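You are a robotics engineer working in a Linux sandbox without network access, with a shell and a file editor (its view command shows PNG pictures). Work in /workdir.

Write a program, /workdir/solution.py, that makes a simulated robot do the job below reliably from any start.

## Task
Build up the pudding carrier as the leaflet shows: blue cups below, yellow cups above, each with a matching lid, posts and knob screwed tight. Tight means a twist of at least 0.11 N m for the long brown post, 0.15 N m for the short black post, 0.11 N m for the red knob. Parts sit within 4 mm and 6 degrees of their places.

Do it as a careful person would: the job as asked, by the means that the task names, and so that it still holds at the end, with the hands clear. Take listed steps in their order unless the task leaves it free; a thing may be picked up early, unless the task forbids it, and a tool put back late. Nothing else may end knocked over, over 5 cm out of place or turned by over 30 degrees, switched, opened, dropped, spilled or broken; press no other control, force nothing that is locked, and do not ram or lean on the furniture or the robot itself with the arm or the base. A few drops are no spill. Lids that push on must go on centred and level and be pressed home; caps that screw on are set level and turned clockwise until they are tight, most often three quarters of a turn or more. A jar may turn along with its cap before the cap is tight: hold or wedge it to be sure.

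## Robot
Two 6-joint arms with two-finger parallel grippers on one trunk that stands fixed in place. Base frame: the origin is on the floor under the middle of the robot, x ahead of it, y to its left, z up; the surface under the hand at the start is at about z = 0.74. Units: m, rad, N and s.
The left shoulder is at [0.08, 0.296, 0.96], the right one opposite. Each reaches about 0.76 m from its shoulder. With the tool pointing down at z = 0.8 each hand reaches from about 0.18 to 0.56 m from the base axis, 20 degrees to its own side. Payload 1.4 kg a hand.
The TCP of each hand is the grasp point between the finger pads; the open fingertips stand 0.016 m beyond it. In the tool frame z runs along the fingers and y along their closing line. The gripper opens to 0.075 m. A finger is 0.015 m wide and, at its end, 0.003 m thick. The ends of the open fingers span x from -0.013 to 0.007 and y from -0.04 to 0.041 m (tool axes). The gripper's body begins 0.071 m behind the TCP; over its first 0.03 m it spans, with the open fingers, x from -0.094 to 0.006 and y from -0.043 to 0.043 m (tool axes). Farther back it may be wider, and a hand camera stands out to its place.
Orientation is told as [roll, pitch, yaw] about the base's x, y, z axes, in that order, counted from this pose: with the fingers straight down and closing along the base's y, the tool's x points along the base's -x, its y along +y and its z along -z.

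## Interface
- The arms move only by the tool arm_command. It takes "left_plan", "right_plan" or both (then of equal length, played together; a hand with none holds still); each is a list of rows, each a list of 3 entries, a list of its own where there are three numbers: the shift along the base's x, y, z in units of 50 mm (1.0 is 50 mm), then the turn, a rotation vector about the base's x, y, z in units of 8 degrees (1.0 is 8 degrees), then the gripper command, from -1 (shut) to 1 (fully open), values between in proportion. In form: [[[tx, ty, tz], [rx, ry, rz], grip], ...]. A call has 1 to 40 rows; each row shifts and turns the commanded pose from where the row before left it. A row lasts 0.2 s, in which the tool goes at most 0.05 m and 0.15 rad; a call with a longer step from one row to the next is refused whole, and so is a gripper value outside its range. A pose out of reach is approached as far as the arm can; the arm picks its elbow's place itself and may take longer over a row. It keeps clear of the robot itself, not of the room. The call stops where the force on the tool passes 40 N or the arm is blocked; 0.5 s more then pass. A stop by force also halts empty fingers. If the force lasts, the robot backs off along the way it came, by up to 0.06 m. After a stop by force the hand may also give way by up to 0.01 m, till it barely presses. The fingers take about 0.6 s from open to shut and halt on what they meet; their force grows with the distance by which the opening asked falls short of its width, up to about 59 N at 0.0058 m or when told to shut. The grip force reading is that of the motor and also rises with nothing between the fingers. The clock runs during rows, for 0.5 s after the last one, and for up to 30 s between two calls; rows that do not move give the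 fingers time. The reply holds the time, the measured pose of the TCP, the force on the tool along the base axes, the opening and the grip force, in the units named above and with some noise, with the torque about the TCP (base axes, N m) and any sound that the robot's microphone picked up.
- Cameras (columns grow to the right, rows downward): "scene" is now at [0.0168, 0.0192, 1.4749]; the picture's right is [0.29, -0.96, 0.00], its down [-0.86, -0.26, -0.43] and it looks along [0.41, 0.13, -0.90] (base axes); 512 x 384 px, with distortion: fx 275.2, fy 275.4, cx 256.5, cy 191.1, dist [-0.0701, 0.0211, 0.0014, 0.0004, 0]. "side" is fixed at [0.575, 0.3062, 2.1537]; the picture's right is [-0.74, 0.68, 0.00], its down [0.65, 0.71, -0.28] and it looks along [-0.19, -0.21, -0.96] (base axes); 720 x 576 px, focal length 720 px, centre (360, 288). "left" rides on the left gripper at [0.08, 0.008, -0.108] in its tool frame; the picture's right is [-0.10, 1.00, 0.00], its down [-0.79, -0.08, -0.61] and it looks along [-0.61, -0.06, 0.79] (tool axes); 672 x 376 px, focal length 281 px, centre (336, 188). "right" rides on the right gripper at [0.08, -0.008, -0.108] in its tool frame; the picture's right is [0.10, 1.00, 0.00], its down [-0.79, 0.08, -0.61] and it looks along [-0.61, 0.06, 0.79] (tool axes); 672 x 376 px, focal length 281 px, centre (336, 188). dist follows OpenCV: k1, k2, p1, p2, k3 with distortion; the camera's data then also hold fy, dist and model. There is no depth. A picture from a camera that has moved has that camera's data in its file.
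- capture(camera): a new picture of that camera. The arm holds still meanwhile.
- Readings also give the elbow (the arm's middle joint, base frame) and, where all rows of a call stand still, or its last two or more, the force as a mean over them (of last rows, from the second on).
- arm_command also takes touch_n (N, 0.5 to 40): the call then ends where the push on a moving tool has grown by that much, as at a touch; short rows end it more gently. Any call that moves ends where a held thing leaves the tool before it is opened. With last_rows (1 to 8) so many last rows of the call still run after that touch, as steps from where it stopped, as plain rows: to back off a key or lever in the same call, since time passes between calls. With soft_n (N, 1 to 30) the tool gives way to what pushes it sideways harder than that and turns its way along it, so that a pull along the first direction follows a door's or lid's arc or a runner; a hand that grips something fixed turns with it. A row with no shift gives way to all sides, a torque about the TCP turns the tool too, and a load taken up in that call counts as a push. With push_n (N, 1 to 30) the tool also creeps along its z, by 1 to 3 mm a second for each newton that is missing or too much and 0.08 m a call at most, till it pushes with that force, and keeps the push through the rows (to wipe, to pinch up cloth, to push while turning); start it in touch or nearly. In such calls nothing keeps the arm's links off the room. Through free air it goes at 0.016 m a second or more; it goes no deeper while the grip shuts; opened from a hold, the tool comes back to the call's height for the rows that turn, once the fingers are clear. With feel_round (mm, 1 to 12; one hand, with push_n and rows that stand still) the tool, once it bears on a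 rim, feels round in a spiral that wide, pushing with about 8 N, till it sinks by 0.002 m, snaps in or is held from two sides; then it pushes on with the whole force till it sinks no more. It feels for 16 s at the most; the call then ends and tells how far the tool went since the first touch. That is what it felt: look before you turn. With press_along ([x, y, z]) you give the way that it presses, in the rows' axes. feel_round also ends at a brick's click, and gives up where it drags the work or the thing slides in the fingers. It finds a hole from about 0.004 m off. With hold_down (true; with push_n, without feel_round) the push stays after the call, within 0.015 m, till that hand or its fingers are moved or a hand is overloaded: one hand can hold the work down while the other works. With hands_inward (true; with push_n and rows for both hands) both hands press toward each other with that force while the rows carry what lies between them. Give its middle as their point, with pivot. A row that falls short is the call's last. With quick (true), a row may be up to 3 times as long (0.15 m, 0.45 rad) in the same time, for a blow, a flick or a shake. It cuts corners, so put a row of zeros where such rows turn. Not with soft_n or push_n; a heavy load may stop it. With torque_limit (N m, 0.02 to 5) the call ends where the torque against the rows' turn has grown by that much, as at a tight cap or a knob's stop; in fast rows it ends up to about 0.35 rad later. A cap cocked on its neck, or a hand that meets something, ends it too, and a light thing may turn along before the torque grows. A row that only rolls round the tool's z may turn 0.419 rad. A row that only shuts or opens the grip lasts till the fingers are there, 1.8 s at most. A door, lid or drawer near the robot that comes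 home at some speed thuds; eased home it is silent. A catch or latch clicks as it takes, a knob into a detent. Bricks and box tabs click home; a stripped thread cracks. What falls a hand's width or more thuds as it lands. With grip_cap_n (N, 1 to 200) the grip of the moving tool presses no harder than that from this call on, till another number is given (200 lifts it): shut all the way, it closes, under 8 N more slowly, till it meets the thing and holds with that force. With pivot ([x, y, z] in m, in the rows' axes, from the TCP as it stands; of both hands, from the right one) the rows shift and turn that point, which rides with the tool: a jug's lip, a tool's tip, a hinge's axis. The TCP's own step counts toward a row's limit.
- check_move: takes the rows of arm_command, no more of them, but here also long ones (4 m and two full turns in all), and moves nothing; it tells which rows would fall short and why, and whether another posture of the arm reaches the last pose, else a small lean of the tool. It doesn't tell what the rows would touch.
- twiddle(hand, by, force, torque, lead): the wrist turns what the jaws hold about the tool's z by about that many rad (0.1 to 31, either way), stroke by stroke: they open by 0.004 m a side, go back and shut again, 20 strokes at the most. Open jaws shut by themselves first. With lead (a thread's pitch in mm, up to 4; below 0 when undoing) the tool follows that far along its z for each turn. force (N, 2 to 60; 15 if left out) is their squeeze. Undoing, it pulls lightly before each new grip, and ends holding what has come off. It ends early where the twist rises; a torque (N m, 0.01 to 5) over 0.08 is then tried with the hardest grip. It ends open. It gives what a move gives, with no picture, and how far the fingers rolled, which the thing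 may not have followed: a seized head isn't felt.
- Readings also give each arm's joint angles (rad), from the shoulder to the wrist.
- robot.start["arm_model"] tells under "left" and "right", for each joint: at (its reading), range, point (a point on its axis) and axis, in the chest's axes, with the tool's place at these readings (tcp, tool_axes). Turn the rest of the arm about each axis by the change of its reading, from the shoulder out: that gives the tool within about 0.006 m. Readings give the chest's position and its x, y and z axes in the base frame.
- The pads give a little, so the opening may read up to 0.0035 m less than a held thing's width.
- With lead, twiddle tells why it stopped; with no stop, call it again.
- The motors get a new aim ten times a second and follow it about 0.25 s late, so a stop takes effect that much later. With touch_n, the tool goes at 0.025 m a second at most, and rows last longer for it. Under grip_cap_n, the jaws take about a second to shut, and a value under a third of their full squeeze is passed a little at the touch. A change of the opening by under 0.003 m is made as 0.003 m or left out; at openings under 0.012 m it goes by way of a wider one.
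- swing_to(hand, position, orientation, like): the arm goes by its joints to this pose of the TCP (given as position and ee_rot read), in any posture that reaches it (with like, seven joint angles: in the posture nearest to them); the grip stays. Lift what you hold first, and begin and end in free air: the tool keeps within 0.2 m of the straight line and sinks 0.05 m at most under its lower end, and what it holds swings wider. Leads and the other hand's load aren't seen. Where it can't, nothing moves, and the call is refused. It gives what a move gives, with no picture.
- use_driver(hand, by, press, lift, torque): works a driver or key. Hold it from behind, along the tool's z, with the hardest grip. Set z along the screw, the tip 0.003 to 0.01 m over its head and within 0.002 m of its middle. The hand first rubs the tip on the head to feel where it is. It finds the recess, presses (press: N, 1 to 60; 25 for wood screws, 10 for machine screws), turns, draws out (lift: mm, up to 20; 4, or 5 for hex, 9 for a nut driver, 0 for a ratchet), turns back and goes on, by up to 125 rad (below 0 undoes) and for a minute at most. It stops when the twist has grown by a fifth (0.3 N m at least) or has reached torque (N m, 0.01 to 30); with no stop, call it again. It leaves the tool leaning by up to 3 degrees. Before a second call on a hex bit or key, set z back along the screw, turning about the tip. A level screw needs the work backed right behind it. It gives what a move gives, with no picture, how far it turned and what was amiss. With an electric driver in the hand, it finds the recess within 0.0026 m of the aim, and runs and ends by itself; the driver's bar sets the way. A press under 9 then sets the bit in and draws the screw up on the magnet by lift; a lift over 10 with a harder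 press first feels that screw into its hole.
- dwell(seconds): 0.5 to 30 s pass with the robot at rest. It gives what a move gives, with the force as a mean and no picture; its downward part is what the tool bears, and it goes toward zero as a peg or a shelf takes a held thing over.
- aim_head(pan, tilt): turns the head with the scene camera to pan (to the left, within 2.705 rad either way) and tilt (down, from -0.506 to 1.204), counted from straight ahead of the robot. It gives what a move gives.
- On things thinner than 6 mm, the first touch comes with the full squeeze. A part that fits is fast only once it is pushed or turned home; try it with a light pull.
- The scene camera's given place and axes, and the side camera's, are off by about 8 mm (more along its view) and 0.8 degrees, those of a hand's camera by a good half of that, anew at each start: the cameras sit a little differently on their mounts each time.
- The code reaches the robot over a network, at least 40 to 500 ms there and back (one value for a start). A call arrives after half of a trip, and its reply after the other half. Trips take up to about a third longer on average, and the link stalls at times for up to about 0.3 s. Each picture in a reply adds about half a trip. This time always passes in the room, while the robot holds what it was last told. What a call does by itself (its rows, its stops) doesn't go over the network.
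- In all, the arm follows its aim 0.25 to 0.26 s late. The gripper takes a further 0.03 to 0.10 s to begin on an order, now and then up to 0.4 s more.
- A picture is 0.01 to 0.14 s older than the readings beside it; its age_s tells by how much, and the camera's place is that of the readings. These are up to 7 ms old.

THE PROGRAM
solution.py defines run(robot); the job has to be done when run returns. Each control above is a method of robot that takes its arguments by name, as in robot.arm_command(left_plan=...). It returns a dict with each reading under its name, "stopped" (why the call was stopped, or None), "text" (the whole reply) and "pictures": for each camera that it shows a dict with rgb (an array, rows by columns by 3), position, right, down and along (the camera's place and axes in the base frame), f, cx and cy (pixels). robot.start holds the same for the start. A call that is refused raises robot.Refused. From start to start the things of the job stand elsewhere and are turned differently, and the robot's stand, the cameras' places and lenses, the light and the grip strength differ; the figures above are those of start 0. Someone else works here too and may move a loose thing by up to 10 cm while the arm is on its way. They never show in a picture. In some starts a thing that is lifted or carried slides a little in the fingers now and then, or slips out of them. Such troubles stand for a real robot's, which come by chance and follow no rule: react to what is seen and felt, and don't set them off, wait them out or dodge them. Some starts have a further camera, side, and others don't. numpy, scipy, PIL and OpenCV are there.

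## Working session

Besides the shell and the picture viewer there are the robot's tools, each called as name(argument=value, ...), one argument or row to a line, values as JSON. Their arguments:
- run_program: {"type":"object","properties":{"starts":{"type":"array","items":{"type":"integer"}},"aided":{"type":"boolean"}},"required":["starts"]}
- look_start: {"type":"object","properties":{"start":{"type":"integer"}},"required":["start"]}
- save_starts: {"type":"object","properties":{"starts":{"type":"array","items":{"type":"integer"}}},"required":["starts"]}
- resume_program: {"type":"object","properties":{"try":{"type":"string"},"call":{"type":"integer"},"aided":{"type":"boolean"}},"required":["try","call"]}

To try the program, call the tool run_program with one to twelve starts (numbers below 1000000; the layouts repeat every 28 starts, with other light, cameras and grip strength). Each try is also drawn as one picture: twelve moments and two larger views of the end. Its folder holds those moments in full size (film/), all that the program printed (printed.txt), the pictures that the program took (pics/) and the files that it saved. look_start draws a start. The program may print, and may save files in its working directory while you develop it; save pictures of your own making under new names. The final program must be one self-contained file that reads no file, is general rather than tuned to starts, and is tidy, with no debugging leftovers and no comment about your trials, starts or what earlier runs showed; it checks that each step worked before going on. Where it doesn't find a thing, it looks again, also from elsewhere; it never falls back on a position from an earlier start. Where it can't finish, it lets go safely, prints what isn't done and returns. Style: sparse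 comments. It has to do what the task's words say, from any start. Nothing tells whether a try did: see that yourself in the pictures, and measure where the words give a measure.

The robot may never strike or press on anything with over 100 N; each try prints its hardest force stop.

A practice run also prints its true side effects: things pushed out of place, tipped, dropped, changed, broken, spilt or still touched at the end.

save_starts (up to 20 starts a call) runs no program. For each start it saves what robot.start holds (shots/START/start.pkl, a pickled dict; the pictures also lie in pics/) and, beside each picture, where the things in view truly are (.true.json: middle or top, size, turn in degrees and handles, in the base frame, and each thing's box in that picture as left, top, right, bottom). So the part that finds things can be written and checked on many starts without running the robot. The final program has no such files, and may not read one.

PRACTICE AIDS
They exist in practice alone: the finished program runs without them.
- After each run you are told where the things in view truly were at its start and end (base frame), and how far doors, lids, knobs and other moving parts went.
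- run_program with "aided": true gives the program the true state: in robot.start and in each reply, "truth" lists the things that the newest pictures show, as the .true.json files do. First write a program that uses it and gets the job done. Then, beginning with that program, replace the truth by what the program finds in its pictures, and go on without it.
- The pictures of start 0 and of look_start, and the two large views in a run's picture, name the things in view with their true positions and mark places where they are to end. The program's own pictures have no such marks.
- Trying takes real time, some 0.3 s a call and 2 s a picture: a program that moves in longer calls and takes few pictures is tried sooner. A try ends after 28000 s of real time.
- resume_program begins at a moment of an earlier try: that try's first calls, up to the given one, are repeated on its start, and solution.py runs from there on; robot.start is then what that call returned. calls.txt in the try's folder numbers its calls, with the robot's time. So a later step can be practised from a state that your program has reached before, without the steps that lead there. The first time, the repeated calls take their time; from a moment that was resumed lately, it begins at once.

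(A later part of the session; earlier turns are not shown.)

```bash
cd /workdir && cat src/parts.py src/plan.py
```

```text
from geo import *

TABLE, BOARD = 0.74, 0.754
RING_CENTRES = [53.9 * np.array([np.cos(a), np.sin(a)]) for a in np.radians([180, 60, -60])]


def turned(*runs):
    """A solid about the shape's axis, from runs of a paint followed by profile points."""
    return (0, 0), [(r, z, run[0]) for run in runs for r, z in run[1:]]


def rings(paint, z, height):
    return [(c, [(30.35, z, paint), (30.35, z + height, paint), (27.8, z + height, paint), (26, z, paint)]) for c in RING_CENTRES]


def cup_shape(paint):
    return Shape(turned([paint, (0, 0), (22, 0), (24.7, 6), (27, 14), (27.4, 41), (26.7, 42), (24.7, 42), (24, 41)],
                        [PUDDING, (23.8, 33), (0, 33)]))


def lid_shape(paint):
    return Shape(turned([paint, (0, 0), (18, 0), (22, 6), (27.4, 6), (27.4, 8.2), (5.7, 13),
                         (5.7, 15.3), (7.9, 16.3), (7.9, 24.5), (6.4, 26), (0, 26)]))


BASE = Shape(turned([NOTHING, (0, 0), (80, 0)], [BLUE, (80, 10.4), (88.5, 10.4), (88.5, 13)], [WHITE, (86.8, 13)],
                    [STEEL, (3, 13), (3, 23), (1.5, 25), (0, 25)]), *rings(BLUE, 13, 6.5))
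TIER = Shape(turned([YELLOW, (0, 0), (88, 0), (88, 3)], [WHITE, (87.6, 3), (13, 3), (13, 20)], [NOTHING, (3.5, 20), (3.5, 5), (0, 5)]),
             *rings(YELLOW, 3, 6))
LONG_POST = Shape(turned([BROWN, (0, 0), (14, 0), (14, 5), (9, 11.7), (9, 46), (12.4, 50), (12.4, 72)],
                         [STEEL, (3, 72), (3, 102), (1.5, 104), (0, 104)]))
SHORT_POST = Shape(turned([BLACK, (0, 0), (14, 0), (14, 5), (9, 12), (9, 38), (11, 42), (11, 64)],
                          [STEEL, (3, 64), (3, 74), (1.5, 76), (0, 76)]))
KNOB = Shape(turned([RED, (0, 0), (12, 0), (12, 8), (17.6, 11.5), (17.7, 23), (16.3, 25.6), (0, 25.6)]))
LID_FLIP = pose(rot(0, np.pi), (0, 0, 0.0142))


class Kind:
    """leans: how its axis may lean (degrees) on a flat top; perches: how else it may be found, as across an edge;
    flops: leans from which it tips over the right way; bands: (low, high, width) in mm where it may be held, the best first;
    force: how hard; folds: its symmetry, 0 if round."""

    def __init__(self, name, shape, paint, count, weight, leans, perches, bands, force, folds=0, flops=()):
        self.name, self.shape, self.paint, self.count, self.weight = name, shape, paint, count, weight
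        self.leans, self.rests, self.releases = (np.radians([*leans, *more]) for more in ((), perches, flops))
        self.bands, self.force, self.folds = np.array(bands) / 1000, force, folds


KINDS = {kind.name: kind for kind in [
    Kind("base", BASE, WHITE, 1, 0, [0], [], [], 0, folds=3),
    Kind("tier", TIER, WHITE, 1, 2.6, [0], [], [(13, 17, 26)], 35, folds=3),
    Kind("long post", LONG_POST, BROWN, 1, 0.2, [0, 91], [78, 104], [(55, 67, 25), (19, 39, 18)], 25),
    Kind("short post", SHORT_POST, BLACK, 1, 0.2, [0, 93], [80, 108], [(47, 59, 22), (19, 31, 18)], 25),
    Kind("knob", KNOB, RED, 1, 0.1, [0, 63, 90], [180], [(14.5, 19.5, 35.5), (3, 5, 24)], 20, flops=[110]),
    Kind("blue cup", cup_shape(BLUE), BLUE, 3, 1.3, [0, 88], [27, 180], [(20, 38, 55)], 30),
    Kind("yellow cup", cup_shape(YELLOW), YELLOW, 3, 1.3, [0, 88], [27, 180], [(20, 38, 55)], 30),
    Kind("blue lid", lid_shape(BLUE), BLUE, 3, 0.1, [0], [36, 145], [(19, 23, 16), (6.5, 7.5, 55)], 15, flops=[35, 60]),
    Kind("yellow lid", lid_shape(YELLOW), YELLOW, 3, 0.1, [0], [36, 145], [(19, 23, 16), (6.5, 7.5, 55)], 15, flops=[35, 60])]}
from move import *
from scipy.sparse.csgraph import dijkstra

TURNS = np.arange(24) * 15 * DEGREE
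SLANTS = np.arange(-150, 161, 10) * DEGREE
# Where the middle of the held band lies on the pad (tool x, z), and what such a shallow grip costs.
PAD_SPOTS = np.array([(-2, 0, 1), (-1, 0, 6), (0.5, 0, 10), (3.5, 0, 11), (1.5, 0, 12.5)]) / 1000
PAD_COSTS = np.array([0, 0.15, 0.5, 0.8, 0.9])
PLAY, STAND_OFF, SHORT_STAND_OFF, LIFT = 0.009, 0.055, 0.04, 0.035
COLUMN_RADIUS = 0.056
REGRASP_COST, AWKWARD_COST, FLOP_COST, NEARNESS_COST = 4.0, 2.5, 3.0, 50
PAPER_CELL, PAPER_CORNER = 0.005, np.array([0.0, -0.8])


def shortage(value, least, plenty):
    """A cost that is 0 from plenty on, 1 at least and endless below."""
    return np.where(value < least, np.inf, np.clip((plenty - value) / (plenty - least), 0, 1) ** 2)


def opening_for(width, play=PLAY):
    return np.minimum(width + 2 * play, MAX_OPENING)


def hand_centres(T, width):
    return apply(T, HAND_BALLS[:, :3] + HAND_BALLS[:, 4:] * np.reshape(width, np.shape(width) + (1, 1)) / 2 * [0, 1, 0])


def finger_room(shape, holds, width, opening):
    """The least gap between a thing and the hand that comes up to it and nearly shuts on it."""
    stages = (holds, width + 0.006), (holds, opening), (backed(holds, 0.012), opening)
    return np.min([(shape.distance(hand_centres(T, w)) - HAND_BALLS[:, 3]).min(1) for T, w in stages], 0)


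class Grips:
    """Ways to hold a kind of thing: tool poses in its frame, by class and by turn about its axis."""

    def __init__(self, poses, widths, openings, costs):
        self.poses, self.widths, self.openings, self.costs = map(np.array, (poses, widths, openings, costs))

    @classmethod
    def usual(cls, kind):
        low, high, width = kind.bands[0]
        rows = []
        for slant in SLANTS:
            found = 0
            for spot, cost in zip(PAD_SPOTS, PAD_COSTS):
                T = tool_pose((0, 0, (low + high) / 2), TURNS, slant) @ pose(None, -spot)
                fits = finger_room(kind.shape, T, width, opening_for(width)) > 0.001
                if fits.any() and found < 3:
                    found += fits.all()
                    rows.append((T, width, opening_for(width), np.where(fits, cost + 0.5 * (slant < -0.05), np.inf)))
        return cls(*zip(*rows))


class Leg:
    """One carry: a hand takes a thing by the tool pose hold in the thing's frame and leaves it in the pose end."""

    def __init__(self, cost, hand=None, grips=None, index=None, end=None):
        self.cost, self.hand, self.end = cost, hand, end
        if np.isfinite(cost):
            self.hold, self.width, self.opening = grips.poses[index], grips.widths[index[0]], grips.openings[index[0]]

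    def __lt__(self, other):
        return self.cost < other.cost

    def __bool__(self):
        return bool(np.isfinite(self.cost))

    @classmethod
    def best(cls, kind, grips, taking, leaving, end=None, rest=0.0):
        """The cheapest leg, from each hand's costs of taking and of leaving; it may be left turned as its symmetry allows."""
        legs, turns = [], kind.folds or len(TURNS)
        for hand, cost in taking.items():
            cost = cost + np.tile(leaving[hand].reshape(len(cost), turns, -1).min(1), turns)
            legs.append(cls(cost.min() + rest, hand, grips, np.unravel_index(cost.argmin(), cost.shape), end))
        return min(legs)


class Planner:
    def __init__(self, world):
        self.world, self.paper, self.imagined, self.slack = world, np.ones((2, 2)), None, 0.0
        self.grips = {name: Grips.usual(kind) for name, kind in KINDS.items() if len(kind.bands)}
        self.skins = {name: kind.shape.skin(0.007 if kind.folds else 0.005) for name, kind in KINDS.items()}
        self.parked = {hand: ik(hand, tool_pose((0.26, 0.36 * side, 1.01)))[0] for hand, side in SIDE.items()}

    def map_paper(self, view):
        """Maps the leaflets that stand behind the board, from a picture taken from above."""
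        x, y = np.mgrid[0:1.2:PAPER_CELL, PAPER_CORNER[1]:0.8:PAPER_CELL]
        X = apply(inv(view.camera.pose), np.stack([x, y, TABLE + 0 * x], -1))
        white, uv = view.planes[WHITE] * self.world.unexplained(view, WHITE), view.lens.pixels(X)
        paper = (sample(white, uv) > 0.5) & view.lens.inside(uv) & (x > self.world.board[1, 0] + 0.015)
        paper = cv2.morphologyEx(cv2.morphologyEx(paper.astype(np.uint8), cv2.MORPH_OPEN, np.ones((3, 3))), cv2.MORPH_CLOSE, np.ones((15, 15)))
        self.paper = cv2.distanceTransform(1 - paper, cv2.DIST_L2, 5) * PAPER_CELL

    def balls(self, hand, q, width):
        arm = self.world.arms[hand]
        T, (links, radii) = arm.tools(q), link_balls(hand, q + arm.error)
        return np.concatenate([hand_centres(T, width), apply(arm.placement, links)], -2), np.r_[HAND_BALLS[:, 3], radii], T

    @property
    def obstacles(self):
        return [t for t in self.imagined or self.world.things if not t.held]

    @contextlib.contextmanager
    def imagining(self, things, slack=0.0):
        """Plans for other things than stand there now, with all gaps taken as wider by slack."""
        before = self.imagined, self.slack
        self.imagined, self.slack = things or self.imagined, self.slack + slack
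        try:
            yield
        finally:
            self.imagined, self.slack = before

    def held_by(self, hand):
        return next((t for t in self.world.things if t.parent is self.world.arms[hand]), None)

    def room_distance(self, X, skip=()):
        """The distance from points to the furniture and to the things that aren't in a hand."""
        cell = np.clip((X[..., :2] - PAPER_CORNER) / PAPER_CELL, 0, np.array(self.paper.shape) - 1).astype(int)
        d = np.minimum.reduce([X[..., 2] - TABLE, box_distance(X, *self.world.board), self.world.home[1] + 0.6 - X[..., 1],
                               self.paper[cell[..., 0], cell[..., 1]] - 0.012 + np.maximum(X[..., 2] - 1.1, 0)])
        for thing in self.obstacles:
            if thing not in skip:
                near = ((X - thing.middle) ** 2).sum(-1) < (thing.shape.reach + 0.07) ** 2
                d[near] = np.minimum(d[near], thing.shape.distance(apply(inv(thing.pose), X[near])))
        return d

    def clearance(self, hand, q, width, skip=(), loaded=False, alone=False):
        """The least gap round an arm at readings q (n, 6); alone takes the other arm as parked."""
        X, radii, T = self.balls(hand, q, width)
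        held = self.held_by(hand) if loaded else None
        if held:
            skin = apply(held.T, self.skins[held.kind.name])
            X, radii = np.concatenate([X, apply(T, skin)], 1), np.r_[radii, np.zeros(len(skin))]
        gap = np.minimum(self.room_distance(X, skip), box_distance(X, *self.world.stand) - 0.001) - radii
        other = other_than(hand)
        arm = self.world.arms[other]
        Y, sizes, _ = self.balls(other, self.parked[other] if alone else arm.q, arm.width)
        Y, sizes = Y[sizes > 0.004], sizes[sizes > 0.004] + 0.04
        if self.held_by(other) and not alone:
            skin = apply(self.held_by(other).pose, self.skins[self.held_by(other).kind.name][::3])
            Y, sizes = np.r_[Y, skin], np.r_[sizes, np.full(len(skin), 0.005)]
        near = box_distance(X, Y.min(0), Y.max(0)) < 0.18
        if near.any():
            gap[near] = np.minimum(gap[near], (cdist(X[near], Y) - sizes).min(1) - np.broadcast_to(radii, near.shape)[near])
        return np.minimum(gap.min(1) + self.slack, self.own_gap(hand, q, width) - 0.004 + self.slack / 2)

    @staticmethod
    def own_gap(hand, q, width):
        """The least gap from a hand to its own arm and to the stand, as the robot reckons it from its readings."""
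        points, _, T = chain(hand, q)
        X = hand_centres(T, width)
        root, shoulder, elbow = (points[:, None, k] for k in range(3))
        along = np.clip(((X - shoulder) * (elbow - shoulder)).sum(-1, keepdims=True) / UPPER_ARM ** 2, 0, 1)
        upper_arm = np.linalg.norm(X - shoulder - along * (elbow - shoulder), axis=-1) - LINK_RADII[0]
        column = box_distance(X, root - 0.1 * UP, root + 0.06 * UP) - COLUMN_RADIUS
        return (np.minimum.reduce([box_distance(X, *STAND), upper_arm, column]) - HAND_BALLS[:, 3]).min(1)

    def ease(self, hand, T):
        """Readings for tool poses and the cost of their nearness to the arm's limits."""
        q, room = self.world.arms[hand].joints(T)
        return q, 1.5 * shortage(room, 0.03, 0.25) + 2 * shortage(bend_of(q), 0.2, 0.7)

    def raised(self, hand, q, height, slope=0.0):
        """Readings that have the hand that much higher, drawn in toward the shoulder as far as it has to be."""
        arm = self.world.arms[hand]
        return drawn_in(arm.joints(shifted(arm.tools(q), (slope * height, 0, height)))[0], np.minimum(bend_of(q) + 2 * height, 0.5))

    def slope(self, thing, T):
        """How far ahead a thing at the pose T has to go for each step up, to get out from under the stand."""
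        X = apply(T, self.skins[thing.kind.name])
        return 1.2 * max(self.world.stand[1, 0] + 0.014 - X[:, 0].min(), 0) / LIFT * (np.abs(X[:, 1]).min() < STAND[1, 1] + 0.01)

    def lifting(self, hand, height):
        """The path that takes a hand straight up, as nearly as it can."""
        held = self.held_by(hand)
        slope = self.slope(held, held.pose) if held else 0.0
        return within_limits([self.raised(hand, self.world.arms[hand].q, z, slope) for z in np.linspace(0, height, 8)], 0.02)

    def grip_costs(self, hand, thing, T, grips):
        """The cost of each class and turn of grip on a thing at the pose T, for taking it or leaving it there."""
        tools = T @ grips.poses
        (q, ease), (near, _), (far, far_ease) = (self.ease(hand, backed(tools, d)) for d in (0, 0.02, STAND_OFF))
        above = self.raised(hand, q, LIFT, self.slope(thing, T))
        cost = ease + 0.3 * far_ease + 0.5 * shortage(room_of(above), 0.03, 0.25) + 0.6 * (1 + tools[..., 2, 2]) + grips.costs / 2
        shut, wide = (np.broadcast_to(w[:, None], cost.shape) for w in (grips.widths, grips.openings))
        for at, widths, least, plenty in ((q, wide, 0.0012, 0.006), (q, shut, 0.0012, 0.005), (near, wide, 0.003, 0.012),
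                                          (far, wide, 0.006, 0.02), (above, shut, 0.003, 0.015)):
            ok = np.isfinite(cost)
            if ok.any():
                cost[ok] += shortage(self.clearance(hand, at[ok], widths[ok], [thing], alone=True), least, plenty)
        return cost

    def awkward_grip(self, hand, thing, band):
        """Searches freely for a grip on a thing that none of the usual ones reaches; gives its cost and the grip."""
        arm, (low, high, width) = self.world.arms[hand], band
        lower, upper = np.array([(low, -np.pi, -np.pi, -0.15, -0.006, 0, 0.004, -1), (high, np.pi, np.pi, 0.15, 0.004, 0.0125, PLAY, 1)])
        random, cyclic = np.random.default_rng(self.world.clock), upper == np.pi
        X, best = random.uniform(lower, upper, (30000, 8)), (np.inf, None)
        for scale in (0.1, 0.06, 0.04, 0.025, 0.015, 0):
            height, turn, slant, skew, x, z, play, bias = X.T
            x, opening = np.maximum(x, 0.9 * z - 0.0115), opening_for(width, play)
            holds = tool_pose(np.outer(height, UP), turn, slant) @ pose(rot(2, skew)) @ pose(None, -np.c_[x, bias * (play - 0.004), z])
            q, room = arm.joints(thing.pose @ holds)
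            far, far_room = arm.joints(backed(thing.pose @ holds, STAND_OFF))
            lack = np.maximum(0.05 - np.minimum(room, far_room), 0) + np.maximum(0.2 - bend_of(q), 0) / 10
            lack += np.maximum(arm.tools(q)[:, 2, 2] + 0.35, 0)
            lack += np.maximum(np.abs(np.arccos(np.cos(slant))[:, None] - thing.kind.releases).min(1) - 50 * DEGREE, 0)
            keep = np.argsort(lack)[:1000]
            X, holds, q, far, opening, lack = (a[keep] for a in (X, holds, q, far, opening, lack))
            gaps = [self.clearance(hand, at, w, [thing], alone=True) - least for at, w, least in (
                (q, opening, 0), (far, opening, 0.005), (self.raised(hand, q, LIFT, self.slope(thing, thing.pose)), opening, 0.003))]
            gap = np.min([*gaps, finger_room(thing.shape, holds, width, opening) - 0.001], 0)
            cost = (100 * lack + 600 * np.maximum(0.002 - gap, 0) + 100 * np.maximum(0.005 - gaps[0], 0) + 3 * np.maximum(0.45 - bend_of(q), 0)
                    + 20 * X[:, 3] ** 2 + (X[:, 5] / 0.012) ** 2 + 120 * (PLAY - X[:, 6]) + 0.3 * X[:, 7] ** 2)
            order = np.argsort(cost)[:30]
            k = order[0]
            if lack[k] < 0.003 and gap[k] > -0.002 and cost[k] < best[0]:
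                best = cost[k], Grips([pose(rot(2, TURNS)) @ holds[k]], [width], [opening[k]], [0 * TURNS])
            self.why = np.r_[X[k, :4] * (1000, 57.3, 57.3, 57.3), X[k, 4:7] * 1000, X[k, 7]], cost[k], lack[k], bend_of(q[k]), np.array([g[k] for g in gaps] + [gap[k]]) * 1000, 180 - tilt_of(thing.pose @ holds[k]) / DEGREE  #dev
            X = np.repeat(X[order], 25, 0)
            X = X + scale * (upper - lower) * np.where(cyclic, 0.25, 2) * random.normal(size=X.shape)
            X = np.where(cyclic, X, np.clip(X, lower, upper))
        return best

    def spots(self, thing):
        """Free places on the board to put a thing down for a new grip."""
        low, high = self.world.board
        X = np.mgrid[max(low[0] + 0.04, 0.27):high[0] - 0.04:0.01, low[1] + 0.05:high[1] - 0.05:0.01].reshape(2, -1).T
        others = [t for t in self.obstacles if t is not thing]
        free = np.min([cdist(X, apply(t.pose, self.skins[t.kind.name][::5])[:, :2]).min(1) for t in others], 0)
        value, out = np.minimum(free, 0.085) - 0.12 * np.maximum(X[:, 0] - 0.4, 0), []
        for y in (0.22, 0, -0.22):
            best = (value - 0.12 * np.abs(X[:, 1] - y)).argmax()
            if free[best] > thing.shape.radius + 0.012 and not any(np.linalg.norm(X[best] - p) < 0.05 for p in out):
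                out.append(X[best])
        return out

    def resting_poses(self, thing, leans):
        shape, out = thing.shape, []
        for spot, lean in itertools.product(self.spots(thing), leans):
            for yaw in np.arange(8 if lean else 1) * np.pi / 4:
                R = rot(2, yaw) @ rot(1, lean)
                T = pose(R, np.r_[spot - (R @ shape.middle)[:2], BOARD - shape.lowest(lean)])
                if self.room_distance(apply(T, self.skins[thing.kind.name]) + 0.008 * UP, [thing]).min() > 0.007:
                    out.append(T)
        return out

    def tables(self, thing, T, grips=None, hands=SIDE):
        return {hand: self.grip_costs(hand, thing, T, grips or self.grips[thing.kind.name]) for hand in hands}

    def taking_cost(self, thing):
        return min(cost.min() for cost in self.tables(thing, thing.pose).values())

    def route(self, thing, goal, later=None):
        """The first leg of the cheapest way to bring a thing to its goal, by new grips if need be.
        With later, the things as they will stand when its turn comes, it is only put aside till then."""
        kind, grips, taking = thing.kind, self.grips[thing.kind.name], self.tables(thing, thing.pose)
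        with self.imagining(later):
            arriving = self.tables(thing, goal)
            best = Leg(np.inf) if later else Leg.best(kind, grips, taking, arriving, goal)
            stops = self.resting_poses(thing, kind.leans) if best.cost > REGRASP_COST + 2 else []
            tables = [self.tables(thing, T) for T in stops]
        if not stops:
            return best
        tolls = np.array([REGRASP_COST + (tilt_of(T) > 0.1) for T in stops])
        hops = np.array([[Leg.best(kind, grips, a, b).cost for b in tables] for a in tables])
        rest = tolls + [Leg.best(kind, grips, a, arriving).cost for a in tables]
        for _ in range(2):
            rest = np.minimum(rest, tolls + (hops + rest).min(1))
        if tilt_of(thing.pose) > 0.3:
            for T in self.resting_poses(thing, [lean for lean in kind.releases[len(kind.leans):] if lean < tilt_of(thing.pose) + 0.1]):
                nearest = np.argmin([np.linalg.norm((T - stop)[:2, 3]) for stop in stops])
                stops, tables, rest = stops + [T], tables + [self.tables(thing, T)], np.append(rest, rest[nearest] + FLOP_COST)
        best = min(best, *(Leg.best(kind, grips, taking, *way) for way in zip(tables, stops, rest)))
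        if min(cost.min() for cost in taking.values()) > AWKWARD_COST + 1 or not best:
            for hand, band in itertools.product(SIDE, kind.bands):
                cost, odd = self.awkward_grip(hand, thing, band)
                if odd:
                    taking = {hand: np.where(TURNS == 0, cost + AWKWARD_COST, np.inf)[None]}
                    best = min(best, *(Leg.best(kind, odd, taking, self.tables(thing, T, odd, [hand]), T, more) for T, more in zip(stops, rest)))
        return best

    def leaving(self, hand, thing, goal, hover):
        """The best turn of a held thing's goal pose, for setting it down from hover above and drawing back."""
        arm = self.world.arms[hand]
        count = thing.kind.folds or 72
        goals = goal @ pose(rot(2, np.arange(count) * 2 * np.pi / count))
        tools = goals @ inv(thing.T)
        cost = np.zeros(count)
        wide = opening_for(arm.width)
        for T, width, least, plenty in ((tools, wide, 0.0005, 0.008), (tools, arm.width, 0.0005, 0.008),
                                        (shifted(tools, hover * UP), arm.width, 0.003, 0.015), (backed(tools, 0.04), wide, 0.003, 0.015)):
            q, ease = self.ease(hand, T)
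            cost += ease / 2 + shortage(self.clearance(hand, q, width, [thing], alone=True), least, plenty)
        cost += 0.3 * np.abs(q[:, 4:]).sum(1)
        return goals[cost.argmin()] if np.isfinite(cost.min()) else None

    def strokes(self, thing, height, width, hands=SIDE):
        """The best way to turn an upright thing: a hand, a tool pose and how far it may swing clockwise from there."""
        angles, best = np.arange(72) * -5 * DEGREE, (0,)
        middle = apply(thing.pose, (0, 0, height))
        for hand, slant in itertools.product(hands, np.arange(0, 56, 5) * DEGREE):
            T = swung(tool_pose(middle, 0, slant) @ pose(None, -PAD_SPOTS[1]), middle, angles)
            (q, room), (far, far_room) = (self.world.arms[hand].joints(backed(T, d)) for d in (0, SHORT_STAND_OFF))
            ok = (room > 0.1) & (bend_of(q) > 0.4) & (far_room > 0.04) & (bend_of(far) > 0.25)
            if ok.any():
                ok[ok] = self.clearance(hand, q[ok], width + 0.014, [thing], alone=True) > 0.008
            for first in np.flatnonzero(ok & ~np.roll(ok, 1)):
                span = min(np.roll(ok, -first).argmin() - 1, 30) * 5 * DEGREE
                start = first + (np.roll(ok, -first).argmin() - 1 - round(span / DEGREE / 5)) // 2
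                best = max(best, (span - 1.5 * slant, hand, T[start % 72], span), key=lambda way: way[0])
        return best[1:]

    def shortfall(self, hand, q, width, ends, gaps):
        """How far readings fall short of keeping 2 cm from everything, or of gaining on the gaps at the ends of a way."""
        away = cdist(fk(hand, q)[:, :3, 3], fk(hand, ends)[:, :3, 3]) + 0.1 * cdist(q, ends, "chebyshev")
        gap = self.clearance(hand, q, width, loaded=True)
        wanted, needed = (np.minimum(most, (gaps + gain * away).min(1) - 0.002) for most, gain in ((0.02, 0.15), (0.008, 0.03)))
        return np.where(gap < needed, np.inf, np.maximum(wanted - gap, 0))

    def joined(self, hand, a, b):
        """Readings from a to b, along the tool's straight line if the arm can."""
        arm = self.world.arms[hand]
        A, B = arm.tools(a), arm.tools(b)
        count = int(np.linalg.norm((B - A)[:3, 3]) / 0.012 + np.abs(b - a).max() / 0.08) + 2
        q, room = arm.joints(line(A, B, count))
        if room.min() > min(room[0], room[-1], 0.04) - 0.01 and np.abs(np.diff(q, axis=0)).max() < 0.2:
            return q
        return np.linspace(a, b, count)

    def waypoints(self, hand, goal):
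        """Readings to go by, the start and the goal first, and the upright stack that each is in (-1 for none)."""
        arm, held = self.world.arms[hand], self.held_by(hand)
        end, (back, room) = arm.tools(goal), arm.joints(backed(arm.tool, 0.05))
        levels = end[2, 3] + 0.03 * np.arange(-10, 12)
        levels = levels[(levels > min(arm.tool[2, 3], end[2, 3]) - 0.015) & (levels < max(arm.tool[2, 3], end[2, 3]) + 0.2)]
        feet = [arm.q, goal, back if room > 0.02 else arm.q]
        stops = list(enumerate(feet))
        for stack, foot in enumerate(feet):
            stops += [(stack, within_limits(self.raised(hand, foot, z), 0.08)) for z in levels - arm.tools(foot)[2, 3] if z > 0.01]
        if held:
            middle, shoulder = apply(end @ held.T, held.shape.middle), arm.root.T[:3, 3]
            for stack, R in enumerate(rot(2, TURNS[::2]), len(feet)):
                spot = self.world.home + R[:, 0] * (BASE.radius + held.shape.radius + 0.035)
                turn = np.arctan2(*(spot - shoulder)[1::-1]) - np.arctan2(*(middle - shoulder)[1::-1])
                T = shifted(swung(end, middle, turn), (spot - middle) * (1, 1, 0))
                column = (arm.joints(shifted(T, z * UP)) for z in levels - T[2, 3])
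                stops += [(stack, q) for q, room in column if room > 0.08 and bend_of(q) > 0.3]
        spare = np.random.default_rng(self.world.clock).normal(0, 0.3, (30, 6)) + (arm.q + goal + self.parked[hand]) / 3
        stops += [(-1, q) for q in np.clip([self.parked[hand], *spare], Q_LOW + 0.3, Q_HIGH - 0.1)]
        return map(np.array, zip(*stops))

    def transit(self, hand, goal, width):
        """Paths, to be played one after the other, that bring the arm to the readings goal; or None. A load is kept low."""
        (stack, q), held = self.waypoints(hand, goal), self.held_by(hand)
        ends = q[:2], self.clearance(hand, q[:2], width, loaded=True)
        short, T = self.shortfall(hand, q, width, *ends), self.world.arms[hand].tools(q)
        X, free = T[:, :3, 3], np.logical_or.outer(stack < 0, stack < 0)
        length = cdist(X, X) + 0.1 * cdist(q, q, "chebyshev")
        if held:
            fall, lean = np.maximum(apply(T @ held.T, held.shape.hull)[..., 2].min(1) - BOARD, 0), tilt_of(T @ held.T)
            length = length * (1 + np.add.outer(fall, fall) / 0.08) + np.abs(lean[:, None] - lean[:2]).min(1)
        length += 0.03 + 0.15 * free
        linked = free | np.equal.outer(stack, stack) | (cdist(X[:, 2:], X[:, 2:]) < 0.016)
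        linked[:3, :3] = True
        cost = np.where(linked, length + NEARNESS_COST * np.maximum.outer(short, short), np.inf)
        paths, checked = {}, np.zeros(cost.shape, bool)
        while True:
            total, before = dijkstra(cost if len(paths) < 200 else np.where(checked, cost, np.inf), indices=0, return_predecessors=True)
            if np.isinf(total[1]):
                return None
            links = [(before[1], 1)]
            while links[0][0]:
                links.insert(0, (before[links[0][0]], links[0][0]))
            if all(checked[link] for link in links):
                return [paths[link] for link in links]
            for a, b in (link for link in links if not checked[link]):
                paths[a, b], checked[a, b] = self.joined(hand, q[a], q[b]), True
                cost[a, b] = length[a, b] + NEARNESS_COST * self.shortfall(hand, paths[a, b], width, *ends).max()

    def viewpoints(self, hand, point, distances, dislike=None, skip=()):
        """Readings from which the hand's camera has a clear view of a point, best first; dislike rates the lines of sight."""
        arm = self.world.arms[hand]
        yaw, tilt, far = box(TURNS, np.arange(-50, 75, 10) * DEGREE, distances).T
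        T = tool_pose((0, 0, 0), yaw, tilt)
        sight = T[:, :3, :3] @ (-np.sin(0.37), 0, np.cos(0.37))
        T = shifted(T, point - sight * far[:, None] - T[:, :3, :3] @ arm.camera.T[:3, 3])
        q, cost = self.ease(hand, T)
        cost = cost + 0.3 * np.abs(q - arm.q).sum(1) + 4 * far + (0 if dislike is None else dislike(sight))
        order = [i for i in np.argsort(cost)[:250] if np.isfinite(cost[i])]
        if not order:
            return []
        q, cost, sight, far = q[order], cost[order], sight[order], far[order]
        cost += shortage(self.clearance(hand, q, MAX_OPENING, loaded=True), 0.015, 0.035)
        rays = point - sight[:, None] * (0.02 + np.linspace(0, 1, 14) * (far[:, None] - 0.02))[..., None]
        other = other_than(hand)
        Y, sizes, _ = self.balls(other, self.world.arms[other].q, self.world.arms[other].width)
        hidden = np.minimum((cdist(rays.reshape(-1, 3), Y) - sizes).min(1).reshape(rays.shape[:2]), self.room_distance(rays, skip))
        cost += 2 * shortage(np.minimum(hidden, box_distance(rays, *self.world.stand)).min(1), 0.001, 0.012)
        return [q[i] for i in np.argsort(cost) if np.isfinite(cost[i])]
```

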